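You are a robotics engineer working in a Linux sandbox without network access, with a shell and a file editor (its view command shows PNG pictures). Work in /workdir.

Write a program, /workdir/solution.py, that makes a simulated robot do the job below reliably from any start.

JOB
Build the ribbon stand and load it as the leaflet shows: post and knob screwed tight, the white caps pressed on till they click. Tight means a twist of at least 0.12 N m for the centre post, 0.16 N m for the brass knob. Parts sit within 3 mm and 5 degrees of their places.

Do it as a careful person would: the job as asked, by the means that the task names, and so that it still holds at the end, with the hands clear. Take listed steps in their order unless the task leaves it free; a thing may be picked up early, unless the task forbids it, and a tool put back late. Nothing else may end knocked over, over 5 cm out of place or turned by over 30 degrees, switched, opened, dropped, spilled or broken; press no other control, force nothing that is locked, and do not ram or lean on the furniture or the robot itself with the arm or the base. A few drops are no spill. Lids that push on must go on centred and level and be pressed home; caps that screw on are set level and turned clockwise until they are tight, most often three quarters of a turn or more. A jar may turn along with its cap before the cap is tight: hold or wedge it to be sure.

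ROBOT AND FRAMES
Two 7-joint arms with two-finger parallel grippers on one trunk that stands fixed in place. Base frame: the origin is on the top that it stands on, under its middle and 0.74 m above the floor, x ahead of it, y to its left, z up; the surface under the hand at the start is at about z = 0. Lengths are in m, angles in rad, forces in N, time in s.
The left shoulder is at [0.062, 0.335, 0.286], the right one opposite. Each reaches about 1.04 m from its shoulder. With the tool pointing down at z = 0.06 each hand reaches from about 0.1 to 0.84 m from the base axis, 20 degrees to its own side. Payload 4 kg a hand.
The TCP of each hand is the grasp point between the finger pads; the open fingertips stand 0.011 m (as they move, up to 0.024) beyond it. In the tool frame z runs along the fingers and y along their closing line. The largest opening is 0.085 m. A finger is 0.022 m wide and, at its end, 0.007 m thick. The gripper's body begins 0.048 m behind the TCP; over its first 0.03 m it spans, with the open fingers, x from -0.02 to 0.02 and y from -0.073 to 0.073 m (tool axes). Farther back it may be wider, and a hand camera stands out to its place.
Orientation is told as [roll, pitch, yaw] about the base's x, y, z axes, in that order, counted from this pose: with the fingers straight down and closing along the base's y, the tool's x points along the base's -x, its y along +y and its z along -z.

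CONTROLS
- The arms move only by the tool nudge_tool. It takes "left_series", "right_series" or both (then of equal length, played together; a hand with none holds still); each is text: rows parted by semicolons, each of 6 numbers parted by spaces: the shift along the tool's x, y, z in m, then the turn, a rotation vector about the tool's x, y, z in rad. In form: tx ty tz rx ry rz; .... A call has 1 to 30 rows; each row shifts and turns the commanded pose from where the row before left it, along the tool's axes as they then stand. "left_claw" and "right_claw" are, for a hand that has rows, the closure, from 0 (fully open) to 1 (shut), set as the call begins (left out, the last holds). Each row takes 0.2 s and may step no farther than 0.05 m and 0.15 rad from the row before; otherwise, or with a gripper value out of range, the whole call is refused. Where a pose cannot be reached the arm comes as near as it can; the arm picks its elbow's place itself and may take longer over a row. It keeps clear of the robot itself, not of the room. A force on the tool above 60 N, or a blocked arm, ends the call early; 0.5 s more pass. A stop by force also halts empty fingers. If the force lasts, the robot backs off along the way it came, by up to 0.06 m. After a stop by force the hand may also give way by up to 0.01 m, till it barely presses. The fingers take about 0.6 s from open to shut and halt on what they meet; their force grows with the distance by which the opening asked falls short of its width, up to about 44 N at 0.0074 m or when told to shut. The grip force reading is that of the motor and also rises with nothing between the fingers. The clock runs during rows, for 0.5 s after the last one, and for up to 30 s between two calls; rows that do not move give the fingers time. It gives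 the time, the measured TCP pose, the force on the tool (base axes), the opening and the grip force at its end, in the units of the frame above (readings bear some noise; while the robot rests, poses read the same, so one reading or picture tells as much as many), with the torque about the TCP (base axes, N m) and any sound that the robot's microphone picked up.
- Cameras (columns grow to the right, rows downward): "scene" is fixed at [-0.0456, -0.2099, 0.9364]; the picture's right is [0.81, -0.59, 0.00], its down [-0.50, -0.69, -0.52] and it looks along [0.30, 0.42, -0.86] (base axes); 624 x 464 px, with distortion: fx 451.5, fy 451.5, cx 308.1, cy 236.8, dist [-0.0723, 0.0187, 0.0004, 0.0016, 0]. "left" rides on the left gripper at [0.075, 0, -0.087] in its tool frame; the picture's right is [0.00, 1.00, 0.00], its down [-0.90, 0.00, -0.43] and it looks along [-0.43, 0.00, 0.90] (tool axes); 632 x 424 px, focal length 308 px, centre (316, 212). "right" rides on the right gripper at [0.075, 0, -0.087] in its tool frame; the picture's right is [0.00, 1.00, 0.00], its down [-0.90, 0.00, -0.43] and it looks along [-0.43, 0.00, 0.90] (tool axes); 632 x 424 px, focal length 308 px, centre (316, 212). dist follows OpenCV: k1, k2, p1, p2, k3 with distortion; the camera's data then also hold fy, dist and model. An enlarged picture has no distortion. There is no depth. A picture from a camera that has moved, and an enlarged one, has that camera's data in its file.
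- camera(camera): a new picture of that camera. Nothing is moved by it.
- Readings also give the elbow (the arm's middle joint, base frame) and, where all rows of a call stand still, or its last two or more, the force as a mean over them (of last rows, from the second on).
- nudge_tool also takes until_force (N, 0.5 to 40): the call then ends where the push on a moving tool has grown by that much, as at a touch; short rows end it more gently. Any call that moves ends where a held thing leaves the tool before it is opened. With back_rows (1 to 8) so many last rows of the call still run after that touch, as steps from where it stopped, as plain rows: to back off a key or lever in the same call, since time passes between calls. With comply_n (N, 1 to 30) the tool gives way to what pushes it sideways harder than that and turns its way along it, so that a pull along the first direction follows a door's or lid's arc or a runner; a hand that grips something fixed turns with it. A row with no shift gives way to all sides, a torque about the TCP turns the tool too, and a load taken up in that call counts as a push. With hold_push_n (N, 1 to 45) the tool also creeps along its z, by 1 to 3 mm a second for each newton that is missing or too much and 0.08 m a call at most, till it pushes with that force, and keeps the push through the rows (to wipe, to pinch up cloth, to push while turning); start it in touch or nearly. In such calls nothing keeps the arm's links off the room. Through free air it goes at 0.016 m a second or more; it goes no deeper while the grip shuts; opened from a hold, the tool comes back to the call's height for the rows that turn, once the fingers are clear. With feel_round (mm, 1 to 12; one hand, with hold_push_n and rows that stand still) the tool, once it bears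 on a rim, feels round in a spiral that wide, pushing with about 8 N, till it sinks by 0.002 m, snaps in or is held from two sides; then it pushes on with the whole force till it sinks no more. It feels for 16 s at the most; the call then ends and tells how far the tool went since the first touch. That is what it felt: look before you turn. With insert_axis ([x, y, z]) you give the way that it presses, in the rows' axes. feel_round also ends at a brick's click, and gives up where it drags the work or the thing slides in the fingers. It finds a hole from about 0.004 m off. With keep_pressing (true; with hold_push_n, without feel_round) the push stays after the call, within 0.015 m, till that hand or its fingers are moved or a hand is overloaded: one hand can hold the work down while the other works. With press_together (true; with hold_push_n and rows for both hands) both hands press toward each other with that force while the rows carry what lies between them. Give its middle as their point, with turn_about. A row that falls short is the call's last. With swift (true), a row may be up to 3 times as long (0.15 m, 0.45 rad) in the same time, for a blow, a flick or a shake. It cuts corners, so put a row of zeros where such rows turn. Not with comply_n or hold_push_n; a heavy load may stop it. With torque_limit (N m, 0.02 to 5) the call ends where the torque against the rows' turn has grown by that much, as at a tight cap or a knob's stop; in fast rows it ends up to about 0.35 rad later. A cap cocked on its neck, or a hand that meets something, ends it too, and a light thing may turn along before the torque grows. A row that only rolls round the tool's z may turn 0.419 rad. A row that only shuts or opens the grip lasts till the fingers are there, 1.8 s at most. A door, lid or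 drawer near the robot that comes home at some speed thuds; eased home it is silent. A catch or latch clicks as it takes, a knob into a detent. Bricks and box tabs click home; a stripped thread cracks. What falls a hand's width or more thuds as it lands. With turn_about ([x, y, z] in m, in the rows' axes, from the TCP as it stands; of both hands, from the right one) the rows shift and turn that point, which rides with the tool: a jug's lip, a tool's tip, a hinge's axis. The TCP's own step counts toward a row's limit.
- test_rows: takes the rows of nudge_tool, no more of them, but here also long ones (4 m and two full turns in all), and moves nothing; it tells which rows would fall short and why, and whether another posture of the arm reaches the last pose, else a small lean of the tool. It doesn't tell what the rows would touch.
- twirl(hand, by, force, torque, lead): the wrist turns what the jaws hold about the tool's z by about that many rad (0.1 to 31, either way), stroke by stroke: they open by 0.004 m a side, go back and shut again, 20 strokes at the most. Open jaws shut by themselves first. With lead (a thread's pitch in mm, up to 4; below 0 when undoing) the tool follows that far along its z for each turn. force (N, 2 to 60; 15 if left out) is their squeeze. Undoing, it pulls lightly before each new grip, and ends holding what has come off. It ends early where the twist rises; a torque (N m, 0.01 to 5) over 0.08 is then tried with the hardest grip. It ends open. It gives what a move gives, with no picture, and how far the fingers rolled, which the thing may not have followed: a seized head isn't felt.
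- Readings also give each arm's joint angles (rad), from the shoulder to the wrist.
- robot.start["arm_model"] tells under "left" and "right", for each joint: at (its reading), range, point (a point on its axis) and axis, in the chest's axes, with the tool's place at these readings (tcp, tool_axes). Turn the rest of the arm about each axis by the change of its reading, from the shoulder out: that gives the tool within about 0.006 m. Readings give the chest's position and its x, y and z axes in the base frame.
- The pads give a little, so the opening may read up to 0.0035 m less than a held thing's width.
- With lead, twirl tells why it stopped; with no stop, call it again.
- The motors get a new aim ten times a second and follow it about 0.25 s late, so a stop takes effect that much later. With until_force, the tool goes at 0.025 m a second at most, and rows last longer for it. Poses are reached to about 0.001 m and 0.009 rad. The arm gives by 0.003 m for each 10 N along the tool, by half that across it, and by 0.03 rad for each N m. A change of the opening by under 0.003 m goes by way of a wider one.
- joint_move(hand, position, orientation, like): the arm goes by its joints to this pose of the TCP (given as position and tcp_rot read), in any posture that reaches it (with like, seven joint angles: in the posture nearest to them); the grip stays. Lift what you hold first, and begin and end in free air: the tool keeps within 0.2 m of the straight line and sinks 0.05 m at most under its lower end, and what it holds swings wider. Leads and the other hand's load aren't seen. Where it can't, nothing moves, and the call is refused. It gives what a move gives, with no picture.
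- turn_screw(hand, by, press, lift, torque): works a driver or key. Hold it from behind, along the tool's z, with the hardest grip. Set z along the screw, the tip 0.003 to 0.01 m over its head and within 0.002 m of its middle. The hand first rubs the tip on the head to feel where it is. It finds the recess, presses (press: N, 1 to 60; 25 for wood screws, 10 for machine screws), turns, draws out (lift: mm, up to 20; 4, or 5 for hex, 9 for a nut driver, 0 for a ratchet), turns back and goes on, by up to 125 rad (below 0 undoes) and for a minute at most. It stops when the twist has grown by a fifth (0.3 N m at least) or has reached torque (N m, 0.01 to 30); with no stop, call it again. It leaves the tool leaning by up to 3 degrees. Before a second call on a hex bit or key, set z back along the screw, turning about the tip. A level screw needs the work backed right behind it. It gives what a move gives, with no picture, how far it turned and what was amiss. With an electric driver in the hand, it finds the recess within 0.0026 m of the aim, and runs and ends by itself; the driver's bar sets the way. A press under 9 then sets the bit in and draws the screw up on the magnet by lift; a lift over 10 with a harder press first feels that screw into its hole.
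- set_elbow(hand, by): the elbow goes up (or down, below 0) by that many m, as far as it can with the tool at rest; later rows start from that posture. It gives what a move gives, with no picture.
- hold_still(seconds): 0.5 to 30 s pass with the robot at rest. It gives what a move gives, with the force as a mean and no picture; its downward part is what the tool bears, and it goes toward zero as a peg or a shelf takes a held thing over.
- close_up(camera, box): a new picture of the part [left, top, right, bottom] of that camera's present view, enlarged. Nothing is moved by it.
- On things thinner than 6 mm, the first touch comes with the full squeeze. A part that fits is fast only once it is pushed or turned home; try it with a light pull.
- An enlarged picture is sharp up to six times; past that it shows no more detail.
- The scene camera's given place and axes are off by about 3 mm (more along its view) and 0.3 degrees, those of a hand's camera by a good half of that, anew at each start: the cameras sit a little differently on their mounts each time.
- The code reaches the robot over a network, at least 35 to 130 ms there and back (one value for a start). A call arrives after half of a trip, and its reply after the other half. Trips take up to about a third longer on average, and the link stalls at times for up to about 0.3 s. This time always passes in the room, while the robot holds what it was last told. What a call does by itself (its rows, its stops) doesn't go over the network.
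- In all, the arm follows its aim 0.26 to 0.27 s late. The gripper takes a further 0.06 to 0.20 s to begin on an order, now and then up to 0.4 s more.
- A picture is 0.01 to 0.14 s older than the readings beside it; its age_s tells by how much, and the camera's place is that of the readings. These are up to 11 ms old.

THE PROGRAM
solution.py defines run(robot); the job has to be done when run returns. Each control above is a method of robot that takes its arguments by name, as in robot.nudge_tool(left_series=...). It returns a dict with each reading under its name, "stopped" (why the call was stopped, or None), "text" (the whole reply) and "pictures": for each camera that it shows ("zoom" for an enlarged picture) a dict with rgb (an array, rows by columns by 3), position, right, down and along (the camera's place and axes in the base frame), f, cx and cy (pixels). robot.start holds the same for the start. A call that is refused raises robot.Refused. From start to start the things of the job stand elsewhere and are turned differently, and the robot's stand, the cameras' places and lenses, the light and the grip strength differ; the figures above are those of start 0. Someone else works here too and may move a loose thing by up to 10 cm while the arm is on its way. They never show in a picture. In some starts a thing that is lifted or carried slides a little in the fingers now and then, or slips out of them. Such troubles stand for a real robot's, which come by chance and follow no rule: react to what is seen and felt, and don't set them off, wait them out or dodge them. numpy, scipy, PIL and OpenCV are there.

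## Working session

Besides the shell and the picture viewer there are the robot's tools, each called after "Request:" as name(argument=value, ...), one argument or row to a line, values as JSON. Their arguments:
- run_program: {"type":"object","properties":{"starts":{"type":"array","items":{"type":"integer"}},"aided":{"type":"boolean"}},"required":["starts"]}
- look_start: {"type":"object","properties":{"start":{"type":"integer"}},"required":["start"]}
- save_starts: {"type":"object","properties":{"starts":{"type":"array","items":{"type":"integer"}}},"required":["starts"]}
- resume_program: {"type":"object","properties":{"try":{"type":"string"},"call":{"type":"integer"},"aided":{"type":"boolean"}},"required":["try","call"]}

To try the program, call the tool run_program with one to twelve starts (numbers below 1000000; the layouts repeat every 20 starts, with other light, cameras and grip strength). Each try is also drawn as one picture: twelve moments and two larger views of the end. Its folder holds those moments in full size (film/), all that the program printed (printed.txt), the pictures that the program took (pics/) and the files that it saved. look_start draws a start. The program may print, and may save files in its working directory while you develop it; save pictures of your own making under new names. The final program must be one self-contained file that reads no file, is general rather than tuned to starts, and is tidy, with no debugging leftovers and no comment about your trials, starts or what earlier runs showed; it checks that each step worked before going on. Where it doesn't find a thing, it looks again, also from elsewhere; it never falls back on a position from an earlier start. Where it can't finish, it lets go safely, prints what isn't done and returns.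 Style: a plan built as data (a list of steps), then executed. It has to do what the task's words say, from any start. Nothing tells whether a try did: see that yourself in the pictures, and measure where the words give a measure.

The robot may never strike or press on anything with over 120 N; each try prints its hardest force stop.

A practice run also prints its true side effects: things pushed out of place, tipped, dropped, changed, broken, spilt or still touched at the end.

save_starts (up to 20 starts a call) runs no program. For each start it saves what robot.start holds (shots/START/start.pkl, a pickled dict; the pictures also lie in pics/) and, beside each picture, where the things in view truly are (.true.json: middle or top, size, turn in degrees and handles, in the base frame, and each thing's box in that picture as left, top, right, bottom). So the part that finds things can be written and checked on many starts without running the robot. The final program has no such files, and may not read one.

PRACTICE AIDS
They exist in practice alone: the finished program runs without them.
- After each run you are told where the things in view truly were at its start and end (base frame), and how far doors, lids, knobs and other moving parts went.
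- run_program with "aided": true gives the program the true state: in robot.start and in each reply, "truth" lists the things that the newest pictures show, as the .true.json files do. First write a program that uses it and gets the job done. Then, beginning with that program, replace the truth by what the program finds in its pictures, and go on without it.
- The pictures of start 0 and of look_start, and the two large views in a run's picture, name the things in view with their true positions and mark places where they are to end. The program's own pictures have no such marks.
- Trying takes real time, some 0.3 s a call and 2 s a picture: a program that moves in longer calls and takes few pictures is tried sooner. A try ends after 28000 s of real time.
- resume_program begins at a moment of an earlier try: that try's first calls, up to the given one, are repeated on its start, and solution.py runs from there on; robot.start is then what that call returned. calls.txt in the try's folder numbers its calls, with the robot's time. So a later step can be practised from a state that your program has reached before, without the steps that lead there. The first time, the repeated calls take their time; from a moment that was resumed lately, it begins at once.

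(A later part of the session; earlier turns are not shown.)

```bash
cd /workdir; cat src/30_vision* src/40_room* src/45_scene*
```

```text
# ---------------------------------------------------------------- pictures

@dataclass
class Lens:
    """What has been learnt about one camera: its colour cast and how it sits on its mount."""
    grey: np.ndarray
    error: Pose = Pose(np.zeros(3), np.eye(3))

    def balance(self, pictures):
        """Takes the table, the commonest light and pale thing in view, as neutral grey."""
        colours = np.concatenate([p.rgb[p.clear > 0][::17] for p in pictures]).astype(np.float32)
        for paleness in (0.75, 0.92):
            balanced = colours / self.grey
            pale = colours[balanced.min(1) > paleness * balanced.max(1)]
            self.grey = np.median(pale[pale.sum(1) > 0.8 * np.median(pale.sum(1))], axis=0)


def sample(image, pixels):
    """The image's values at a table of pixel positions; 0 outside it."""
    return cv2.remap(image, np.clip(pixels, -9, 9999).astype(np.float32), None, cv2.INTER_LINEAR)


def edge_field(balanced):
    """The edges of an image as vectors of doubled angle and of length up to 1."""
    smooth = cv2.GaussianBlur(np.log(balanced + 0.3, dtype=np.float32), (0, 0), 1.)
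    gx, gy = (cv2.Sobel(smooth, -1, *order, scale=1 / 8) for order in ((1, 0), (0, 1)))
    field = np.dstack([(gx * gx - gy * gy).sum(2), (2 * gx * gy).sum(2)])
    return field / (cv2.dilate(np.linalg.norm(field, axis=2), np.ones((5, 5)))[..., None] + 0.012 ** 2)


def edge_across(field, nx, ny):
    """How clearly, up to 1, an edge runs across the direction (nx, ny)."""
    return np.clip(field[..., 0] * (nx * nx - ny * ny) + field[..., 1] * 2 * nx * ny, -1, 1)


class Picture:
    def __init__(self, data, lens, fingers):
        self.rgb, self.lens, self.f = np.asarray(data['rgb'], np.uint8), lens, data['f']
        self.centre = np.array([data['cx'], data['cy']]) - 0.5
        axes = np.array([data['right'], data['down'], data['along']]).T
        self.given = Pose(np.array(data['position'], float), Rotation.from_matrix(axes).as_matrix())
        self.clear = np.ones(self.rgb.shape[:2], np.uint8)
        for corners in fingers:
            cv2.fillConvexPoly(self.clear, cv2.convexHull(self.pixels(corners).astype(np.int32)), 0)

    @property
    def camera(self):
        return self.given.carrying(self.lens.error)

    def pixels(self, points):
        seen = self.camera.local(points)
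        return self.centre + self.f * seen[..., :2] / np.maximum(seen[..., 2:], 0.002)

    def scale(self, point):
        """Pixels per metre at that point."""
        return self.f / max(self.camera.local(point)[2], 0.02)

    def shows(self, point):
        return bool(sample(self.clear, self.pixels(point)[None, None]).item())

    @cached_property
    def edge_levels(self):
        """The edge field, from fine to coarse."""
        levels = [edge_field(self.rgb / self.lens.grey) * self.clear[..., None]]
        while len(levels) < 6:
            levels.append(cv2.pyrDown(levels[-1]) * (1.4 if len(levels) == 1 else 1.8))
        return levels

    def edge_strength(self, pixels, normals, level=0):
        return edge_across(sample(self.edge_levels[level], pixels / 2 ** level), *normals.T)


class Outline:
    """The edges that a shape at some pose would leave in a picture."""

    def __init__(self, shape, pose, picture):
        points, spans = shape.edges(pose.local(picture.camera.p))
        pixels = picture.pixels(pose.world(points))
        along = picture.pixels(pose.world(points + spans / 2)) - pixels
        keep = sample(picture.clear, pixels[None])[0] > 0
        self.picture, self.pose, self.scale = picture, pose, picture.scale(pose.p)
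        self.points, self.pixels = points, pixels
        self.normals = unit(along[:, ::-1] * [1, -1])
        self.lengths = keep * 2 * np.linalg.norm(along, axis=1) / self.scale

    def support(self, shifts, blur):
        """For each shift of the shape, by how many metres found edges outweigh missing ones."""
        level = int(np.clip(np.round(np.log2(blur * self.scale * 1.5)), 0, 5))
        pixels = self.picture.pixels(self.pose.world(self.points) + shifts[:, None])
        return (self.picture.edge_strength(pixels, self.normals, level) - 0.25) @ self.lengths

    def nearest_edges(self, reach):
        """For each point, where along its normal the best edge within reach lies, and how clear it is."""
        reach = max(reach * self.scale, 2.)
        steps = np.arange(-np.ceil(reach) - 2, np.ceil(reach) + 2.1, 0.5)[:, None]
        strength = self.picture.edge_strength(self.pixels + steps[..., None] * self.normals, self.normals).clip(0)
        best = (strength * np.exp(-(steps / reach) ** 2)).argmax(0)
        offset = steps[best, 0]
        for _ in range(2):
            peak = strength * (np.abs(steps - offset) < 1.8) + 1e-9
            offset = (peak * steps).sum(0) / peak.sum(0)
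        clearness = strength[best, np.arange(len(best))] * (self.lengths > 0)
        return (self.pixels * self.normals).sum(1) + offset, clearness

    def misfit(self, pose, found, clearness):
        """How far, in metres, the edges of the shape at this pose lie from those found."""
        across = (self.picture.pixels(pose.world(self.points)) * self.normals).sum(1)
        return (across - found) * clearness / self.scale


class Fit(NamedTuple):
    pose: Pose
    support: float      # grows with the length of edge that was found
    share: float        # the share of the expected edges that was found


def judged(shape, pose, pictures):
    outlines = [Outline(shape, pose, picture) for picture in pictures]
    support = sum(outline.support(np.zeros((1, 3)), 0.0003)[0] for outline in outlines)
    return Fit(pose, support, 0.25 + support / (sum(outline.lengths.sum() for outline in outlines) + 0.005))


def refined(shape, start, pictures, slack, reach=0.002, axes=np.eye(3)):
    """Draws a shape onto the nearest edges; slack is the shift and turn it may need, along these axes."""
    def moved(x):
        return Pose(start.p + axes @ (x * slack)[:3], turn(axes @ (x * slack)[3:]) @ start.R)

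    x = np.zeros(6)
    for reach in np.geomspace(reach, 0.0005, 6):
        outlines = [Outline(shape, moved(x), picture) for picture in pictures]
        edges = [outline.nearest_edges(reach) for outline in outlines]
        misfit, *probes = (np.concatenate([o.misfit(pose, *e) for o, e in zip(outlines, edges)])
                           for pose in map(moved, [x, *(x + 0.01 * np.eye(6))]))
        slope, step = (np.array(probes) - misfit) / 0.01, np.zeros(6)
        for _ in range(4):
            weighted = slope / ((misfit + step @ slope) ** 2 + (reach / 2) ** 2)
            step = -np.linalg.solve(weighted @ slope.T + 4 * np.eye(6), weighted @ misfit + 4 * x)
        x = x + step
    return judged(shape, moved(x), pictures)


def grid(step, x=0., y=0., z=0.):
    """Shifts out to these distances along each axis."""
    return np.array(list(product(*(step * np.arange(-round(e / step), round(e / step) + 1) for e in (x, y, z)))))


def best_fit(shape, guesses, pictures, shifts, blur, slack, axes=np.eye(3), keep=4):
    """Tries every guessed pose at every shift and refines the most promising few."""
    rough = []
    for guess in guesses:
        support = sum(Outline(shape, guess, picture).support(shifts, blur) for picture in pictures)
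        rough.append((support.max(), guess.shifted(shifts[support.argmax()])))
    rough.sort(key=lambda entry: -entry[0])
    fits = [refined(shape, pose, pictures, slack, 2 * blur, axes) for _, pose in rough[:keep]]
    return max(fits, key=lambda fit: fit.support)


def likeness(balanced, colour):
    """From 0 to 1, how well each pixel of a balanced image matches a named colour."""
    hue, saturation = COLOURS[colour]
    h, s, v = cv2.split(cv2.cvtColor(balanced.astype(np.float32), cv2.COLOR_RGB2HSV))
    off = np.radians(h - hue)
    miss = (((s * np.cos(off) - saturation) / (0.05 + 0.22 * saturation)) ** 2
            + (s * np.sin(off) / (0.05 + 0.08 * saturation)) ** 2)
    return (v > 0.25) / (1 + miss ** 3)


class TopView:
    """A picture redrawn as a map of the level plane at some height."""
    STEP = 0.0015

    def __init__(self, picture, z=0.02):
        eye = picture.camera.p
        span = 1.1 * (eye[2] - z)
        steps = np.arange(-span, span, self.STEP)
        self.eye = eye
        self.places = np.dstack([*np.meshgrid(eye[0] + steps, eye[1] + steps), np.full((len(steps),) * 2, z)])
        pixels = picture.pixels(self.places)
        self.valid = (sample(picture.clear, pixels) > 0) & (apart(self.places, eye) < span)
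        self.colours = (sample(picture.rgb, pixels) / picture.lens.grey).astype(np.float32)

    def mean(self, image, radius):
        return cv2.blur(image.astype(np.float32), (2 * round(radius / self.STEP) + 1,) * 2)

    def enclosed(self, radius):
        """From 0 to 1, how fully edges surround each place at about this distance."""
        field = edge_field(self.colours) * (self.mean(self.valid, 0.005) > 0.99)[..., None]
        near, far = 0.8 * radius / self.STEP, round(1.45 * radius / self.STEP)
        total = 0
        for out in toward(np.arange(12) * np.pi / 6)[:, :2]:
            spoke = cv2.line(np.zeros((2 * far + 1,) * 2, np.uint8),
                             *(np.round(far + r * out).astype(int).tolist() for r in (near, far)), 1)
            total += np.log(cv2.dilate(edge_across(field, *out.tolist()), spoke).clip(0.1))
        return np.exp(total / 12)

    def blobs(self, colour, radius):
        """(strength, place) of the patches of this colour and about this size."""
        mask = likeness(self.colours, colour) * self.valid
        if colour == 'white':       # the table has the same colour, so only edges tell
            strength = 0.5 * self.mean(mask, 0.5 * radius) * self.enclosed(radius)
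        else:
            strength = self.mean(mask, 0.8 * radius) - self.mean(mask, 2 * radius)
        strength = cv2.GaussianBlur(strength, (0, 0), 0.2 * radius / self.STEP)
        peaks = (strength > 0.12) & (strength == cv2.dilate(strength, np.ones((15, 15))))
        return list(zip(strength[peaks], self.places[peaks]))


# ---------------------------------------------------------------- what is in the way

class Block(NamedTuple):
    """An obstacle: a rounded rectangle that rises from the table up to top, leaning back by slope."""
    x: float
    y: float
    top: float
    radius: float
    heading: float = 0.
    half_x: float = 0.
    half_y: float = 0.
    slope: float = 0.


def distances(points, blocks):
    """From each point (rows) to each block (columns); below 0 inside it."""
    x, y, top, radius, heading, half_x, half_y, slope = np.asarray(blocks, np.float32).T
    px, py, pz = np.atleast_2d(points).astype(np.float32).T[..., None]
    cos, sin = np.cos(heading), np.sin(heading)
    u = np.abs((px - x) * cos + (py - y) * sin - slope * pz) - half_x
    v = np.abs((py - y) * cos - (px - x) * sin) - half_y

    def outside(a, b):
        return np.sqrt(np.maximum(a, 0) ** 2 + np.maximum(b, 0) ** 2) + np.minimum(np.maximum(a, b), 0)

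    return outside(outside(u, v) - radius, pz - top)


def gaps(pose, balls, blocks):
    """How far a hand at this pose stays from each block."""
    result = distances(pose.world([0, 0, -0.12]), blocks)[0] - 0.27
    near = result < 0.04
    result[near] = (distances(pose.world(balls[:, :3]), blocks[near]) - balls[:, 3:]).min(0)
    return result


def crowding(pose, balls, blocks):
    """A cost for being near things; infinite where the hand would touch one."""
    gap = gaps(pose, balls, blocks)
    return np.inf if gap.min() < 0.001 else (np.clip(1 - gap / 0.02, 0, 1) ** 3).sum()


def in_sight(eye, point, blocks):
    return distances(point + np.linspace(0.04, 1, 40)[:, None] * (eye - point), blocks).min() > 0


def floor_under(point, blocks):
    """The height of the highest block that is below this point."""
    over = distances(at_height(point, -0.01), blocks)[0] < 0
    return blocks[over & (blocks[:, 2] < point[2]), 2].max(initial=0.)


def half_height(shape, axis):
    """How far a part with this axis reaches below its middle."""
    return (shape.radii * np.hypot(*axis[:2]) - shape.levels * axis[2]).max()


@dataclass(eq=False)
class Part:
    name: str
    kind: Kind
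    colour: str
    pose: Pose = None       # of its middle, with z from foot to top; None while it is not found
    last_seen: np.ndarray = None
    mounted: bool = False
    spoilt: tuple = ()      # poses of the hand in grasps that failed
    setbacks: int = 0

    @property
    def shape(self):
        return self.kind.shape

    def ends(self, pose):
        return pose.world(np.outer([-0.5, 0.5], UP * self.shape.height))

    def block(self):
        axis = self.pose.R[:, 2]
        return Block(*self.pose.p[:2], self.pose.p[2] + half_height(self.shape, -axis), self.shape.radius,
                     heading_of(axis), np.hypot(*axis[:2]) * self.shape.height / 2)

    def balls(self, held):
        """Its bulk, for keeping it clear of things while it is carried."""
        levels = np.linspace(-0.5, 0.5, 2 + int(self.shape.height / 0.03)) * self.shape.height
        points = held.world(np.concatenate([circle(self.shape.radius, UP * z)[::2] for z in levels]))
        return np.c_[points, np.zeros(len(points))]


# ---------------------------------------------------------------- finding things

FLAT_SLACK = np.array([0.004, 0.004, 0.002, 0., 0., 0.05])      # shift and turn that a fit may need
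LEVEL_SLACK = np.array([0.004, 0.004, 0., 0., 0., 0.05])
FREE_SLACK = np.array([0.003, 0.003, 0.003, 0.2, 0.2, 0.2])
SEEN = 0.28                 # a thing counts as seen from this share of its edges on
BASE_SEEN = 0.2             # less will do for the base, which is partly hidden


def nearest(pictures, point, count):
    return sorted((p for p in pictures if p.shows(point)), key=lambda p: apart(p.camera.p, point))[:count]


def turned(point, headings):
    return [Pose(point, turn(UP * heading)) for heading in headings]


class Scene:
    """What has been seen on the table so far."""

    def __init__(self, shoulders):
        self.parts = [Part(f'{step.colour} {step.kind}', KINDS[step.kind], step.colour) for step in PLAN]
        self.base = self.mat = None
        self.clutter = []
        self.fixed = [Block(0, 0, 0., 9.),                                  # the table
                      Block(0.82, 0, 2., 0., 0., 0.1, 2.),                  # the wall behind it
                      Block(0.005, 0, 0.11, 0.06), Block(-0.02, 0, 2., 0.05),       # the robot's mast
                      *(Block(x, y, 2., 0.058) for x, y, _ in shoulders)]

    def ground(self):
        """The blocks of all that is no loose part."""
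        return np.array(self.fixed + ([] if self.base is None else [Block(*self.base.p[:2], BASE_TOP, BASE_RADIUS)]))

    def blocks(self, without=None):
        parts = [part.block() for part in self.parts if part.pose is not None and part is not without]
        clutter = [cell for cell in self.clutter
                   if without is None or without.pose is None or apart(cell, without.pose.p) > without.shape.radius + 0.02]
        return np.array([*self.ground(), *parts, *clutter])

    def move_base(self, base):
        for part in self.parts:
            if part.mounted:
                part.pose = base.carrying(self.base.inverse().carrying(part.pose))
        self.base = base

    def sightings(self, views, colour, radius):
        """Places of such patches that no known thing accounts for, the clearest first."""
        blobs = [(*blob, view.eye) for view in views for blob in view.blobs(colour, radius)]
        known = [part.block() for part in self.parts if part.pose is not None]
        places = []
        for _, place, eye in sorted(blobs, key=lambda blob: -blob[0]):
            if (all(apart(place, other) > 0.012 + radius for other in places)
                    and not (known and distances(at_height(place, 0), known).min() < 0.006)
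                    and in_sight(eye, place + 0.04 * (eye - place), self.fixed)):
                places.append(place)
        return places

    def fixture(self, name, fits):
        fit = max(fits, key=lambda f: f.support, default=None)
        if fit is None or fit.share < SEEN:
            raise Mishap(f'the {name} was not seen')
        return fit.pose, heading_of(fit.pose.R[:, 0])

    def find_fixtures(self, pictures, views):
        """The base, its mat, the leaflet, and the rack with the post and the pegs."""
        base, heading = self.fixture('base', [
            best_fit(BASE, turned(at_height(place, BASE_TOP), np.arange(-1.1, 1.1, 0.1)),
                     nearest(pictures, place, 2), grid(0.003, 0.024, 0.024), 0.002, FLAT_SLACK)
            for place in self.sightings(views, 'brown', BASE_RADIUS)[:4]])
        base = max(turned(at_height(base.p, BASE_TOP), heading + np.array(list(RING_HEADINGS.values()))),
                   key=lambda pose: self.ring_match(pose, nearest(pictures, pose.p, 1)[0]))
        around = sorted(pictures, key=lambda p: apart(p.camera.p, base.p))
        mat, mat_heading = self.fixture('mat', [
            best_fit(MAT, turned(at_height(base.p, MAT_TOP), np.arange(-0.3, 0.31, 0.025)), around[:7],
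                     grid(0.008, 0.05, 0.08), 0.004, FLAT_SLACK)])
        leaflet, leaflet_heading = self.fixture('leaflet', [
            best_fit(LEAFLET, turned(at_height(base.p + [0.23, 0, 0], 0), np.arange(-0.42, 0.43, 0.035)), around[:4],
                     grid(0.008, 0.1, 0.18), 0.004, FLAT_SLACK, keep=6)])
        rack, rack_heading = self.fixture('rack', [
            best_fit(RACK, turned(at_height(place, RACK_TOP), np.arange(0, 6.28, 0.1)), nearest(pictures, place, 2),
                     grid(0.006, 0.07, 0.07), 0.003, FLAT_SLACK, keep=6)
            for place in self.sightings(views, 'wood', 0.03)[:4]])
        self.base, self.mat = base, mat
        self.fixed += [Block(0, mat.p[1] - 0.85, 2., 0., 0., 2., 0.1),      # the wall at the table's end
                       Block(*mat.p[:2], MAT_TOP, 0.002, mat_heading, *MAT_HALF),
                       Block(*leaflet.world([0.1, 0, 0])[:2], 0.275, 0.003, leaflet_heading, 0.1, LEAFLET_HALF + 0.003,
                             LEAFLET_SLOPE[0] / LEAFLET_SLOPE[2]),
                       Block(*rack.world([0, -0.0275, 0])[:2], RACK_TOP, 0.002, rack_heading, 0.025, 0.1025)]
        racked = [part for part in self.parts if part.shape in (POST, PEG)]
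        for part, along in zip(racked, (-0.105, -0.05, 0., 0.05)):
            part.pose = Pose(at_height(rack.world([0, along, 0]), 0.013 + part.shape.height / 2), np.eye(3))

    @staticmethod
    def ring_match(base, picture):
        total = 0
        for ring in RING_HEADINGS:
            pixels = picture.pixels(base.world(circle(0.03, SEATS[ring])))
            total += likeness(sample(picture.rgb, pixels[None]) / picture.lens.grey, ring).mean()
        return total

    def resting_poses(self, part, place):
        """The ways in which the part could lie at this place."""
        floor = floor_under(place + 0.015 * UP, self.ground())
        if part.shape is PLATE:
            return [pose for z in {0.027, floor + 0.004} for pose in turned(at_height(place, z), np.arange(0, 2.1, 0.07))]
        tilts = [(0., 1), (0.25, 4), (np.pi / 2, 16 if part.shape.height < 0.05 else 90)]
        tilts += [] if part.kind.reversible else [(np.pi, 1), (np.pi - 0.3, 4), (0.5, 4)]
        tilts += [(0.95, 12)] if part.shape is KNOB else []
        turns = [turn(toward(heading) * tilt) for tilt, count in tilts for heading in np.arange(count) * 2 * np.pi / count]
        return [Pose(at_height(place, floor + half_height(part.shape, R[:, 2])), R) for R in turns]

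    def find_parts(self, pictures, views):
        """Rough places for the parts that have none, the largest first."""
        for part in sorted(self.parts, key=lambda p: -p.shape.radius):
            if part.pose is not None:
                continue
            places = self.sightings(views, part.colour, min(part.shape.radius, 0.03))
            if part.shape is CAP:
                part.pose = self.resting_poses(part, places[0])[0] if places else None
                continue
            fits = [best_fit(part.shape, [pose for pose in self.resting_poses(part, place) if abs(pose.R[2, 2]) > 0.9],
                             nearest(pictures, place, 2), grid(0.003, 0.015, 0.015, 0.003), 0.0015, FREE_SLACK, keep=2)
                    for place in places[:3]]
            fit = max(fits, key=lambda f: f.support, default=None)
            part.pose = fit.pose if fit and fit.share > 0.2 else None
            if part.shape is PLATE and part.pose is not None and part.pose.p[2] > 0.02:
                self.fixed.append(Block(*part.pose.p[:2], 0.023, 0.035))        # the disc that it rests on

    def find_clutter(self, views):
        """Large coloured patches that are no part of the job, such as cloths."""
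        known, cells = self.blocks()[1:], set()
        for view in views:
            hue, saturation, _ = cv2.split(cv2.cvtColor(view.colours, cv2.COLOR_RGB2HSV))
            covered = view.mean(view.valid & (saturation > 0.2) & (hue > 190), 0.012) > 0.9
            places = view.places[covered & (np.abs(view.places[..., 1] - view.eye[1]) < 0.25)][::9]
            cells |= {tuple(cell) for cell in (places[distances(places, known).min(1) > 0.02, :2] / 0.03).round()}
        self.clutter = [Block(0.03 * i, 0.03 * j, 0.05, 0.022) for i, j in cells]
```

```bash
cd /workdir; cat src/50_arm* src/55_grasp*
```

```text
# ---------------------------------------------------------------- the arms

UPPER_ARM, FOREARM, HAND_LENGTH = 0.4208, 0.3143, 0.3095
STEADY = 0.6                # seconds for the hand to come to rest before a picture
HIGHEST = 0.3               # the TCP stays at or below this height


class Arm:
    def __init__(self, robot, side):
        self.robot, self.side, self.sign = robot, side, 1 if side == 'left' else -1
        self.reply = robot.start
        chest = Pose(np.array(robot.start['chest position']), np.array(robot.start['chest axes']).T)
        first, second = robot.start['arm_model'][side]['point'][:2]
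        self.shoulder = chest.world(at_height(first, second[2]))
        self.lens = Lens(np.full(3, 150, np.float32))
        self.part = self.held = None        # what it holds, and that part's pose in the tool's frame
        self.clicked = False

    def reading(self, name):
        return np.array(self.reply[f'{self.side}_{name}'], float)

    @property
    def pose(self):
        return Pose(self.reading('position'), Rotation.from_euler('xyz', self.reading('tcp_rot')).as_matrix() @ DOWN)

    @property
    def width(self):
        return round(float(self.reading('gripper_width')), 3)

    def balls(self):
        hand = hand_balls(self.width)
        return hand if self.part is None else np.r_[hand, self.part.balls(self.held)]

    def rest(self, middle):
        """Where it waits, out of the way of work around this y."""
        aside = np.clip(middle - 0.6 - self.shoulder[1], 0.24 * self.sign, 0.24)
        return Pose(at_height(self.shoulder, 0.28) + 0.32 * toward(np.arcsin(aside / 0.32)), attitude(0.))

    def joints(self, pose, roll_limit=2.75):
        """Joint angles that give this pose with the elbow up, or None where that would be strained."""
        wrist = pose.world([0, 0, -HAND_LENGTH]) - self.shoulder
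        reach, swing = np.linalg.norm(wrist), heading_of(wrist)
        if not 0.255 < reach < 0.715 or abs(swing) > 2.2:
            return None
        elbow = np.arccos((reach ** 2 - UPPER_ARM ** 2 - FOREARM ** 2) / (2 * UPPER_ARM * FOREARM))
        lift = np.arccos(wrist[2] / reach) - np.arctan2(FOREARM * np.sin(elbow), UPPER_ARM + FOREARM * np.cos(elbow))
        hand = (turn(UP * swing) @ turn([0, lift + elbow, 0])).T @ pose.R
        twist, bend, roll = heading_of(hand[:, 2]), np.arccos(min(hand[2, 2], 1)), -heading_of(hand[2])
        if not 0.35 < bend < 1.95 or abs(twist) > 1.9 or abs(roll) > roll_limit:
            return None
        return np.array([-self.sign * swing, lift, 0, elbow, self.sign * twist, bend, self.sign * roll])

    def strain(self, pose):
        """A cost for working near the arm's limits; infinite beyond them."""
        joints = self.joints(pose)
        return np.inf if joints is None else 0.1 * (joints[6] / 2.75) ** 4 + 0.3 * max(0, 1 - joints[3])

    # -- moving

    def call(self, control, **arguments):
        """Runs a control; returns why it was stopped, if it was."""
        try:
            self.reply = getattr(self.robot, control)(**arguments)
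        except self.robot.Refused as refusal:
            raise Mishap(f'the robot refused a move ({refusal})') from refusal
        self.clicked |= any(sound in str(self.reply.get('heard')) for sound in ('snap', 'click'))
        if self.part is not None and self.width < self.part.kind.width - 0.007:
            lost, self.part, self.held = self.part, None, None
            lost.pose, lost.last_seen = None, self.pose.p
            raise Mishap(f'the {lost.name} slipped out of the fingers')
        return self.reply['stopped']

    def send(self, rows, width=None, **options):
        if width is not None:
            options[self.side + '_claw'] = float(np.clip(1 - width / OPEN, 0, 1))
        for first in range(0, len(rows), 30):
            series = ';'.join(' '.join(f'{x:.6f}' for x in row) for row in rows[first:first + 30])
            stopped = self.call('nudge_tool', **{self.side + '_series': series}, **options)
            if stopped:
                return stopped
        return None

    def follow(self, poses, width=None):
        """Moves through free air, in straight lines from pose to pose."""
        rows, last = [], self.pose
        for pose in poses:
            shift, spin = pose.p - last.p, rotvec_of(last.R.T @ pose.R)
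            count = int(max(np.linalg.norm(shift) / 0.045, np.linalg.norm(spin) / 0.145)) + 1
            rows += [np.r_[shift @ last.R @ turn(spin * i / count), spin] / count for i in range(count)]
            last = pose
        stopped = self.send(rows, width)
        if stopped or np.linalg.norm(self.pose.p - last.p) > 0.015:
            raise Mishap(stopped or 'the hand fell short of its aim')

    def shift(self, by):
        self.follow([self.pose.shifted(by)])

    def settle(self, goal, point=(0, 0, 0)):
        """Brings a point of the tool's frame to where it is at the goal, closely as seen from above."""
        if np.linalg.norm(rotvec_of(self.pose.R.T @ goal.R)) > 0.01:
            self.follow([goal])
        for _ in range(4):
            error = goal.world(point) - self.pose.world(point)
            if np.hypot(*error[:2]) < 0.0007 and abs(error[2]) < 0.002:
                break
            self.shift(error if np.linalg.norm(error) > 0.002 else 0.7 * at_height(error, 0))

    def lower(self, depth, force, step=0.0015):
        """Goes straight down; tells whether it touched something on the way."""
        count = int(max(depth, 0) / step) + 1
        row = np.r_[-UP @ self.pose.R * depth / count, 0, 0, 0]
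        return bool(self.send([row] * count, until_force=force))

    def set_fingers(self, width):
        self.send([np.zeros(6)], width)

    def swing_to(self, pose, like=None):
        """Goes by the joints, into the plain posture that joints() describes or one like the given."""
        like = self.joints(pose, np.pi) if like is None else like
        self.call('joint_move', hand=self.side, position=pose.p.tolist(), like=like.tolist(),
                  orientation=Rotation.from_matrix(pose.R @ DOWN).as_euler('xyz').tolist())

    def cruise(self, poses, width=None):
        """Follows a long way; the upper arm wanders round on it and is turned back now and then, in small steps."""
        for first in range(0, len(poses), 10):
            leg = poses[first:first + 10]
            self.follow(leg, width)
            now, plain = self.reading('joint angles'), self.joints(leg[-1], np.pi)
            if plain is not None:
                for like in np.linspace(now, plain, int(abs(now[2]) / 0.3) + 1)[1:]:
                    self.swing_to(leg[-1], like)

    def route(self, goal, blocks, balls):
        """Poses that lead to the goal, no higher than is needed to clear the blocks; or None."""
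        start = self.pose
        first, last = (np.array([0.3, pose.p[1], pose.p[2]]) for pose in (start, goal))
        hub = np.array([0.3, np.clip(last[1], self.shoulder[1] - 0.3, self.shoulder[1] + 0.3), last[2]])
        spin = wrapped(goal.heading - start.heading)
        for via, by in product(([], [first], [last], [first, last], [hub]), (spin, spin - np.copysign(2 * np.pi, spin))):
            poses = self.lifted(self.track(via, goal, by), blocks, balls)
            if poses:
                return poses + [goal]
        return None

    def track(self, via, goal, by):
        """Closely spaced poses from here to the goal, with the heading changing by that angle."""
        start = self.pose
        corners = np.array([start.p, *via, goal.p])
        gone = np.r_[0, np.cumsum(apart(corners[1:], corners[:-1]) + 1e-6)]
        tip = rotvec_of(start.R.T @ turn(-UP * by) @ goal.R)
        count = int(max(gone[-1] / 0.025, np.hypot(by, np.linalg.norm(tip)) / 0.13)) + 2
        return [Pose(np.array([np.interp(t * gone[-1], gone, axis) for axis in corners.T]),
                     turn(UP * by * t) @ start.R @ turn(tip * t)) for t in np.linspace(0, 1, count)]

    def lifted(self, poses, blocks, balls):
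        """The same poses, each raised until it is clear and within reach; None if one cannot be."""
        margin = np.minimum.reduce([gaps(end.shifted(0.03 * UP), balls, blocks) - 0.004
                                    for end in (poses[0], poses[-1])]).clip(max=0.018)
        roll, heights = self.reading('joint angles')[6], []
        for pose in poses:
            for z in np.arange(pose.p[2], max(HIGHEST, pose.p[2]) + 0.005, 0.01):
                raised = Pose(at_height(pose.p, z), pose.R)
                joints = self.joints(raised, np.pi)
                if joints is not None and (gaps(raised, balls, blocks) >= margin).all():
                    break
            else:
                return None
            before, roll = roll, roll + wrapped(joints[6] - roll)
            if heights and abs(roll) > max(2.85, abs(before) + 0.02):
                return None
            heights.append(z)
        places = np.array([pose.p for pose in poses])
        steps_off = np.abs(np.subtract.outer(range(len(poses)), range(len(poses))))
        sloped = (np.array(heights) - 0.02 * steps_off).max(1)
        hilltop = np.minimum(np.maximum.accumulate(sloped), np.maximum.accumulate(sloped[::-1])[::-1])
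        return [Pose(at_height(place, z), pose.R) for place, z, pose in zip(places, hilltop, poses)]

    # -- looking

    def picture(self, data):
        return Picture(data, self.lens, [self.pose.world(block) for block in finger_blocks(self.width)])

    def look(self):
        self.call('hold_still', seconds=STEADY)
        return self.picture(self.robot.camera(camera=self.side)['pictures'][self.side])

    def zoom(self, points, border):
        """An enlarged picture of these points with a border round them."""
        self.call('hold_still', seconds=STEADY)
        first = self.robot.start['pictures'][self.side]
        size = np.array(first['rgb'].shape[1::-1])
        seen = self.pose.carrying(CAMERA).local(points)
        depth = np.maximum(seen[:, 2:], 0.04)
        low, high = (size / 2 + first['f'] * (seen[:, :2] + side * border) / depth for side in (-1, 1))
        box = np.r_[np.clip(low.min(0), 0, size - 40), np.clip(high.max(0), 40, size)]
        data = self.robot.close_up(camera=self.side, box=box.astype(int).tolist())['pictures']['zoom']
        shrink = min(1., 4500 * depth.mean() / data['f'])
        rgb = cv2.resize(np.asarray(data['rgb'], np.uint8), None, fx=shrink, fy=shrink, interpolation=cv2.INTER_AREA)
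        return self.picture({**data, 'rgb': rgb, **{key: data[key] * shrink for key in ('f', 'cx', 'cy')}})


# ---------------------------------------------------------------- choosing grasps

SPINS = np.arange(24) * np.pi / 12
LEANS = (0., 0.2, -0.2, 0.35, -0.35, 0.52, -0.52, 0.65, -0.65, 0.785, -0.785)
FINGER_ROOM = 0.011         # by how much the fingers open wider than a part


class Grasp(NamedTuple):
    cost: float
    arm: Arm
    pose: Pose              # of the hand
    held: Pose              # of the part, in the tool's frame
    put_down: float = None  # the tilt at which the part must be put down for a better grasp


def slant_of(held):
    """The hand's lean once the part that it holds is upright."""
    return np.arctan2(held.R[0, 2], -held.R[2, 2])


def opening_for(part):
    return round(part.kind.width + FINGER_ROOM, 3)


def hand_on(part, lying, R, floor, put_down):
    """The pose of a hand with axes R on the part, the part's pose in it, and the length that the pads hold."""
    shape, axis = part.shape, lying.R[:, 2]
    grip = lying.world([0.027 * (shape is PLATE), 0, part.kind.grip - shape.height / 2])
    squaring = turn(np.cross(R[:, 1], axis) * (axis @ R[:, 1]))
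    squared = Pose(grip + squaring @ (lying.p - grip), squaring @ lying.R)
    floors = [(UP, floor + 0.002)]
    if put_down is not None:
        up = R @ attitude(0., slant_of(Pose(grip, R.T @ squared.R)) + put_down)[2]
        floors.append((up, squared.p @ up - half_height(shape, up @ squared.R) + 0.001))
    tip = grip + 0.007 * R[:, 2]
    for up, level in floors:
        tip = tip + up * max(0, level + 0.011 * abs(R[:, 0] @ up) - tip @ up)
    stout = shape.levels[shape.radii > 0.85 * shape.radius] - squared.local(grip)[2]
    x, _, z = Pose(tip, R).local(grip + np.arange(stout.min(), stout.max(), 0.0005)[:, None] * squared.R[:, 2]).T
    pose = Pose(tip - fingertip(part.kind.width) * R[:, 2], R)
    return pose, pose.inverse().carrying(squared), 0.0005 * ((np.abs(x) < 0.011) & (z < 0)).sum()


def grasps(arm, part, blocks, put_down=None):
    """The ways to take the part so that it can be mounted, or else be put down at that tilt."""
    axis, found = part.pose.R[:, 2], []
    if part.shape is PLATE:
        arms = [Pose(part.pose.p, part.pose.R @ turn(UP * a)) for a in RING_HEADINGS.values()]
        ways = [(lying, heading_of(lying.R[:, 0]) + flip) for lying in arms for flip in (0, np.pi)]
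    else:
        ways = [(part.pose, heading_of(axis) + spin) for spin in SPINS]
    for lying, heading in ways:
        tilt = np.arctan2(-axis @ toward(heading), axis[2])
        askew = abs(axis @ toward(heading + np.pi / 2))
        for lean in (tilt, *LEANS[int(abs(tilt) < 0.05):]):
            lean = lean * (abs(lean) > 0.05)
            after = abs(wrapped(lean - tilt + (put_down or 0)))
            if askew > 0.5 or abs(lean) > 0.8 or after > (part.kind.slant if put_down is None else 0.85):
                continue
            for floor in (0, MAT_TOP, floor_under(part.pose.p, blocks)):
                pose, held, hold = hand_on(part, lying, attitude(heading, lean), floor, put_down)
                cost = arm.strain(pose) + arm.strain(pose.shifted(0.05 * UP)) if hold > 0.0035 else np.inf
                if cost < np.inf:
                    cost += crowding(pose, hand_balls(opening_for(part)), blocks)
                if cost < np.inf:
                    cost += (0.5 * (abs(lean) + after) + 5 * max(0, askew - 0.04) + 60 * max(0, 0.012 - hold)
                             + 0.04 * abs(wrapped(heading - arm.pose.heading))
                             + sum(2 * (pose.R[:, 1] @ bad.R[:, 1]) ** 6 for bad in part.spoilt if apart(bad.p, pose.p) < 0.02))
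                    found.append(Grasp(cost, arm, pose, held, put_down))
                    break
    return sorted(found, key=lambda grasp: grasp.cost)


def best_placing(arm, part, held, targets, rise, blocks, heading):
    """(cost, hand's pose) for the easiest of the part's target poses, each given with a cost of its own."""
    best = np.inf, None
    for cost, target in targets:
        pose = target.carrying(held.inverse())
        cost += 0.04 * abs(wrapped(pose.heading - heading))
        if cost < best[0]:
            cost += arm.strain(pose) + arm.strain(pose.shifted(rise * UP))
        if cost < best[0]:
            cost += crowding(pose, hand_balls(opening_for(part)), blocks)
        if cost < best[0]:
            best = cost, pose
    return best
```

```bash
cd /workdir; cat src/60_finder* src/65_handler*
```

```text
# ---------------------------------------------------------------- getting about and looking

class Looker:
    """Moves the hands about the table, one at a time, and finds things with their cameras."""

    def __init__(self, robot):
        self.arms = self.left, self.right = Arm(robot, 'left'), Arm(robot, 'right')
        self.scene = Scene([arm.shoulder for arm in self.arms])
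        self.middle = (self.left.pose.p[1] + self.right.pose.p[1]) / 2      # the y of the workplace
        self.arm = None         # the arm at work; the other one is at rest

    def blocks(self, arm, without=None):
        other = self.right if arm is self.left else self.left
        span = (other.rest(self.middle).p - other.shoulder) / 2
        middle = other.shoulder + span
        return np.r_[self.scene.blocks(without), [Block(*middle[:2], 2., 0.11, heading_of(span), np.hypot(*span[:2]))]]

    def use(self, arm):
        if self.arm not in (arm, None):
            self.travel(self.arm.rest(self.middle))
        self.arm = arm

    def travel(self, goal, width=None):
        """Moves clear of everything; the fingers narrow to width on the way, or widen to it at the end."""
        arm = self.arm
        route = arm.route(goal, self.blocks(arm, arm.part), arm.balls())
        if route is None:
            raise NoWay('there is no free way for the hand')
        widen = width is not None and width > arm.width + 0.002
        arm.cruise(route, None if widen else width)
        if widen:
            arm.set_fingers(width)

    def viewpoints(self, arm, point, depth, earlier=(), heading=None):
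        """Yields (cost, pose) for an open hand that sees the point from that depth, and from a new side."""
        heading = arm.pose.heading if heading is None else heading
        blocks, hiding, options = self.blocks(arm), self.sight_blocks(arm, point), []
        for spin, lean, x, y, back in product(wrapped(SPINS[::2]), (0, 0.4, -0.4), (0.01, 0.06), (0.07, -0.07),
                                              (0, 0.05, 0.1, 0.15)):
            R = attitude(heading + spin, lean)
            pose = Pose(point - R @ [x, y, depth + back], R)
            way = unit(pose.world(CAMERA.p) - point)
            alike = sum(max(0, way @ unit(picture.camera.p - point) - 0.8) for picture in earlier)
            options.append((0.2 * abs(spin) + 0.5 * abs(lean) + 4 * back + 6 * alike + 3 * max(0, 0.8 - way[2])
                            + 0.3 * np.linalg.norm(pose.p - arm.reading('position')), pose))
        for cost, pose in sorted(options, key=lambda option: option[0]):
            if (pose.p[2] <= HIGHEST and arm.joints(pose, 2.6) is not None
                    and gaps(pose, hand_balls(OPEN), blocks).min() > 0.025
                    and in_sight(pose.world(CAMERA.p), point + 0.005 * UP, hiding)):
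                yield cost, pose

    def sight_blocks(self, arm, point):
        """What could hide a thing at this point, grown so that all of a small thing stays in view."""
        blocks = self.blocks(arm)
        away = distances(at_height(point, 0), blocks)[0]
        blocks[:, 3] += np.clip(away - 0.015, 0, 0.012)
        return blocks[away > 0.002]

    def choose_eye(self, point, depth):
        """Changes to the other arm where that sees the point much better."""
        def cost(arm):
            return next(self.viewpoints(arm, point, depth), [np.inf])[0] + 0.4 * (arm is not self.arm)

        if cost(self.arm) > 0.7:
            self.use(min(sorted(self.arms, key=lambda arm: arm is not self.arm), key=cost))

    def go_and_see(self, point, depth, earlier=(), heading=None):
        for _, pose in islice(self.viewpoints(self.arm, point, depth, earlier, heading), 6):
            with suppress(NoWay):
                self.travel(pose, OPEN)
                return
        raise NoWay('the place cannot be seen')

    # -- the workplace

    def sweep(self, middle, x):
        """Pictures of the whole table from above; both arms end at rest."""
        pictures = []
        for arm in (self.right, self.left):
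            for count in range(4):
                y = middle + 0.14 * (arm.sign * count - (arm is self.right))
                pose = Pose(np.array([x, y, HIGHEST]), attitude(np.pi / 2))
                if arm.joints(pose, 3.) is None:
                    continue
                if abs(wrapped(arm.pose.heading - pose.heading)) > 0.1:
                    arm.swing_to(pose)
                else:
                    arm.cruise(arm.track([], pose, 0.))
                pictures.append(arm.look())
            arm.cruise(arm.track([], arm.rest(self.middle), -np.pi / 2))
        return pictures

    def survey(self):
        pictures = []
        for x, offset in ((0.32, 0.), (0.38, -0.04), (0.26, 0.05)):
            pictures += self.sweep(self.middle + offset, x)
            for arm in self.arms:
                arm.lens.balance([picture for picture in pictures if picture.lens is arm.lens])
            try:
                self.scene.find_fixtures(pictures, [TopView(picture) for picture in pictures])
                break
            except Mishap as mishap:
                print(f'Looking again, as {mishap}.')
        else:
            raise Mishap('the workplace was not recognised')
        self.middle = self.scene.base.p[1]
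        for arm in (self.right, self.left):
            self.use(arm)
            self.calibrate()
        views = [TopView(picture) for picture in pictures]
        self.scene.find_parts(pictures, views)
        self.scene.find_clutter(views)

    def take_stock(self):
        """Makes sure of the parts that were not seen, or are hard to tell, from high up."""
        for part in self.scene.parts:
            if part.pose is None or part.shape is CAP:
                with suppress(Mishap):
                    self.locate(part)

    def calibrate(self):
        """Learns how the camera sits on the hand, and just where the base is, from all round the base."""
        arm, rough, pictures = self.arm, self.scene.base, []
        outward = heading_of(rough.p - arm.shoulder)
        for spin, depth in ((-2.2, 0.09), (-0.8, 0.2), (0.6, 0.09), (2., 0.17)):
            self.go_and_see(rough.p, depth, pictures, outward - arm.sign * spin)
            pictures.append(arm.look())

        def base_for(x):
            arm.lens.error = Pose(0.002 * x[:3], turn(0.004 * x[3:6]))
            return Pose(rough.p + [*0.005 * x[6:8], 0], turn(UP * 0.02 * x[8]) @ rough.R)

        def misfits(x):
            return np.concatenate([0.3 * x] + [o.misfit(base_for(x), *e) / 0.0003 for o, e in zip(outlines, edges)])

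        x = np.zeros(9)
        poses = [best_fit(BASE, [rough], [p], grid(0.001, 0.007, 0.007, 0.004), 0.0007, FLAT_SLACK).pose
                 for p in pictures]
        for reach in (0.001, 0.001, 0.0007):
            outlines = [Outline(BASE, pose, picture) for pose, picture in zip(poses, pictures)]
            edges = [outline.nearest_edges(reach) for outline in outlines]
            x = least_squares(misfits, x, loss='soft_l1').x
            poses = [base_for(x)] * len(pictures)
        self.scene.base = base_for(x)

    def check_base(self):
        """Follows the base, which stands loose, from a hand that is over it."""
        base = self.scene.base
        picture = self.arm.zoom(circle(BASE_RADIUS, base.p), 0.005)
        fit = best_fit(BASE, [base], [picture], grid(0.001, 0.004, 0.004), 0.0007, LEVEL_SLACK)
        if fit.share < BASE_SEEN:
            guesses = turned(base.p, heading_of(base.R[:, 0]) + np.arange(-1, 1.01, 0.08))
            fit = best_fit(BASE, guesses, [self.arm.look()], grid(0.004, 0.11, 0.11), 0.002, LEVEL_SLACK)
        if fit.share >= BASE_SEEN:
            self.scene.move_base(fit.pose)

    # -- single parts

    def inspect(self, part, guesses, spread):
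        """The best fit near these guesses in close pictures from two sides, or None."""
        point, pictures = guesses[0].p, []
        depth = 0.06 + max(part.shape.height / 2, part.shape.radius) + spread
        ends = np.concatenate([part.ends(guess) for guess in guesses])
        self.choose_eye(point, depth)
        for _ in range(2):
            self.go_and_see(point, depth, pictures)
            pictures.append(self.arm.zoom(ends, part.shape.radius + spread + 0.005))
        shifts = grid(0.0025, spread, spread, 0.005) if spread < 0.02 else grid(0.004, spread, spread)
        rough = best_fit(part.shape, guesses, pictures, shifts, 0.0012 + spread / 100, FREE_SLACK, keep=6)
        pose = refined(part.shape, rough.pose, pictures, FREE_SLACK, 0.001).pose
        shares = [judged(part.shape, pose, [picture]).share for picture in pictures]
        if np.mean(shares) < SEEN or min(shares) < 0.7 * SEEN:
            return None
        return Pose(pose.p, pose.R @ turn([np.pi, 0, 0])) if part.kind.reversible and pose.R[2, 2] < 0 else pose

    def measure(self, part, guesses, spread=0.0125):
        """Looks closely for the part near these guesses; tells whether it is there."""
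        part.pose = self.inspect(part, guesses, spread)
        for twin in self.scene.parts:
            if (twin is not part and twin.shape is part.shape and twin.pose is not None and part.pose is not None
                    and np.linalg.norm(twin.pose.p - part.pose.p) < 0.012):
                part.pose = None
        return part.pose is not None

    def locate(self, part):
        """Finds the part: where it is thought to be, then round there, then all over the table."""
        scene, long = self.scene, part.shape.height > 0.05
        if part.pose is not None:
            part.last_seen = part.pose.p
            standing = long and part.pose.R[2, 2] > 0.9
            if self.measure(part, [part.pose] + ([] if standing else scene.resting_poses(part, part.pose.p))):
                return
        last_seen, tried = scene.base.p if part.last_seen is None else part.last_seen, []
        areas = [np.array([x, self.middle + y, 0.02]) for x in (0.15, 0.45) for y in np.arange(-0.55, 0.4, 0.18)]
        for area in [at_height(last_seen, 0.02)] + sorted(areas, key=lambda a: apart(a, last_seen)):
            with suppress(NoWay):
                self.choose_eye(area, 0.2)
                self.go_and_see(area, 0.2)
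                for place in scene.sightings([TopView(self.arm.look())], part.colour, min(part.shape.radius, 0.03))[:2]:
                    if all(apart(place, other) > 0.01 + 0.03 * long for other in tried):
                        tried.append(place)
                        if self.measure(part, scene.resting_poses(part, place), 0.06 if long else 0.0175):
                            return
        raise Mishap(f'the {part.name} was not found')


# ---------------------------------------------------------------- handling parts

ATTEMPTS = 6
GRIP_SLACK = np.array([0.001, 0.0003, 0.0004, 0.01, 0.02, 0.02])       # along and about the tool's axes


class Handler(Looker):
    """Picks parts up, stands them upright and lets go of them."""

    def seat(self, step, part):
        """The part's pose when mounted."""
        return self.scene.base.carrying(Pose(SEATS[step.seat] + UP * (step.foot + part.shape.height / 2), np.eye(3)))

    def mounting(self, arm, step, part, held, heading):
        """(cost, pose) of the hand that has the part on its seat, or as near as the peg lets it."""
        seat = self.seat(step, part)
        if part.shape is PLATE:
            spins = heading_of(seat.R[:, 0]) + SPINS[::8]
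        else:
            spins = heading_of(attitude(heading, slant_of(held)) @ held.R[:, 0]) + SPINS
        targets = [(0., pose) for pose in turned(seat.p, spins)]
        if step.how == 'slide_on':
            lift = step.entry - step.foot - part.shape.height / 2 - held.p[2] - 0.042
            targets += [(1.5, pose) for pose in turned(seat.p + UP * lift, spins) if lift > 0]
        return best_placing(arm, part, held, targets, step.entry - step.foot + 0.015, self.blocks(arm, part), heading)

    def putting_down(self, arm, part, held, tilt, heading):
        """(cost, pose) of the hand that rests the part, at that tilt, on a free spot of the mat."""
        blocks = self.blocks(arm, part)
        spots = self.scene.mat.world(grid(0.04, 0.08, 0.32)) * [1, 1, 0] + UP * MAT_TOP
        room = distances(spots, blocks[blocks[:, 2] > 0.015]).min(1)
        costs = 0.1 / room.clip(0.001, 0.15) + np.abs(apart(spots, arm.shoulder) - 0.42)
        R = attitude(0., slant_of(held) + tilt) @ held.R
        lift = UP * half_height(part.shape, R[:, 2])
        targets = [(costs[i], Pose(spots[i] + lift + 0.001 * UP, turn(UP * spin) @ R))
                   for i in costs.argsort()[:8] if room[i] > part.shape.radius + 0.01 for spin in SPINS[::2]]
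        return best_placing(arm, part, held, targets, 0.04, blocks, heading)

    def choose_grasp(self, step, part):
        """The easiest grasp that mounts the part, or else one that brings it nearer to upright."""
        upside_down = part.pose.R[2, 2] < -0.5
        for tilts in ([None], [0.], [np.pi / 2, -np.pi / 2], [np.pi] * int(upside_down)):
            best = Grasp(np.inf, None, None, None)
            for arm, tilt in product(sorted(self.arms, key=lambda arm: arm is not self.arm), tilts):
                change, slants = 0.5 * (arm is not self.arm), set()
                for grasp in grasps(arm, part, self.blocks(arm, part), tilt) if change < best.cost else []:
                    slant = round(slant_of(grasp.held), 1), part.shape is PLATE and grasp.held.p[0] > 0
                    if grasp.cost + change < best.cost and slant not in slants:
                        slants.add(slant)
                        cost, _ = (self.mounting(arm, step, part, grasp.held, grasp.pose.heading) if tilt is None else
                                   self.putting_down(arm, part, grasp.held, tilt, grasp.pose.heading))
                        best = min(best, grasp._replace(cost=grasp.cost + change + cost), key=lambda g: g.cost)
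            if best.cost < np.inf:
                return best
        raise Mishap(f'the hands cannot get at the {part.name}')

    def pick_up(self, part, grasp):
        self.use(grasp.arm)
        arm, spoilt = self.arm, part.spoilt
        part.spoilt += (grasp.pose,)
        over = part.block().top + 0.018 - grasp.pose.world([0, 0, fingertip(part.kind.width)])[2]
        self.travel(grasp.pose.shifted(UP * over), opening_for(part))
        arm.settle(grasp.pose.shifted(UP * (over - 0.004)))
        picture = arm.zoom(part.ends(part.pose), part.shape.radius + 0.01)
        still = refined(part.shape, part.pose, [picture], LEVEL_SLACK, 0.0015)
        if still.share < 0.7 * SEEN or apart(still.pose.p, part.pose.p) > 0.0025:
            part.spoilt = spoilt if part.setbacks < 2 else part.spoilt
            raise Mishap(f'the {part.name} is no longer where it was seen')
        if arm.lower(arm.pose.p[2] - grasp.pose.p[2] - 0.003, 5., 0.004):
            raise Mishap(f'a finger met something beside the {part.name}')
        arm.settle(grasp.pose)
        arm.set_fingers(0.)
        if not -0.005 < arm.width - part.kind.width < 0.003:
            raise Mishap(f'the fingers did not close squarely on the {part.name}')
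        arm.part, arm.held = part, grasp.held.shifted((grasp.pose.p - arm.pose.p) @ arm.pose.R * [1, 0, 1])
        self.lift_clear()
        part.spoilt = ()

    def foot(self):
        """Where the lowest point of the held part is, under the middle of its foot."""
        part, pose = self.arm.part, self.arm.pose.carrying(self.arm.held)
        return at_height(part.ends(pose)[0], pose.p[2] - half_height(part.shape, pose.R[:, 2]))

    def lift_clear(self):
        """Lifts the held part straight off, or out of, whatever is under it."""
        blocks, foot = self.blocks(self.arm, self.arm.part), self.foot()
        beneath = (distances(at_height(foot, 0), blocks)[0] < 0.001) & (blocks[:, 2] < 0.16)
        self.arm.shift(UP * max(0., blocks[beneath, 2].max() + 0.015 - foot[2]))

    def check_grip(self):
        """Measures how the part sits in the fingers, where it may have sunk or swung."""
        arm, part = self.arm, self.arm.part
        picture = arm.zoom(part.ends(arm.pose.carrying(arm.held)), part.shape.radius + 0.012)
        expected, pads = arm.pose.carrying(arm.held), arm.pose.world([0, 0, 0.01])
        swung = [Pose(pads + R @ (expected.p - pads), R @ expected.R)
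                 for R in turn(np.outer(np.arange(-0.3, 0.31, 0.02), arm.pose.R[:, 1]))]
        still = refined(part.shape, expected, [picture], GRIP_SLACK, 0.001, arm.pose.R)
        slid = best_fit(part.shape, swung, [picture], grid(0.0007, z=0.012), 0.0005, GRIP_SLACK, arm.pose.R)
        arm.held = arm.pose.inverse().carrying((slid if slid.share > still.share + 0.07 else still).pose)

    def let_go(self):
        arm, part = self.arm, self.arm.part
        part.pose = arm.pose.carrying(arm.held)
        arm.part = arm.held = None
        arm.set_fingers(opening_for(part))

    def withdraw(self, part):
        """Raises the open fingers until they are above the part."""
        arm = self.arm
        arm.shift(UP * (part.block().top + 0.02 - arm.pose.world([0, 0, fingertip(arm.width)])[2]))

    def put_down(self, tilts):
        """Rests the held part on the mat, at the first of these tilts that is possible."""
        arm, part = self.arm, self.arm.part
        self.check_grip()
        poses = (self.putting_down(arm, part, arm.held, tilt, arm.pose.heading)[1] for tilt in tilts)
        pose = next((pose for pose in poses if pose is not None), None)
        if pose is None:
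            raise Mishap('there is no free spot on the mat')
        self.travel(pose.shifted(0.02 * UP))
        arm.lower(0.026, 2.5, 0.0012)
        self.let_go()
        self.withdraw(part)

    def fetch(self, step, part):
        """Ends with the located part in a hand, held so that it can be mounted."""
        for _ in range(ATTEMPTS):
            grasp = self.choose_grasp(step, part)
            self.pick_up(part, grasp)
            if grasp.put_down is None:
                return
            self.put_down([grasp.put_down])
            self.locate(part)
        raise Mishap(f'the {part.name} could not be stood upright')

    def free_hand(self):
        """After a mishap: puts down what the hand holds, or else opens and raises it."""
        arm = self.arm
        with suppress(Mishap):
            arm.call('hold_still', seconds=1.)      # shows whether the part is still there
        if arm.part is not None:
            self.lift_clear()
            self.put_down([0., np.pi / 2, -np.pi / 2, np.pi])
        else:
            if arm.reading('grip_force') > 3:
                arm.set_fingers(min(OPEN, arm.width + FINGER_ROOM))
            arm.shift(UP * np.clip(HIGHEST - arm.pose.p[2], 0, 0.07))
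```

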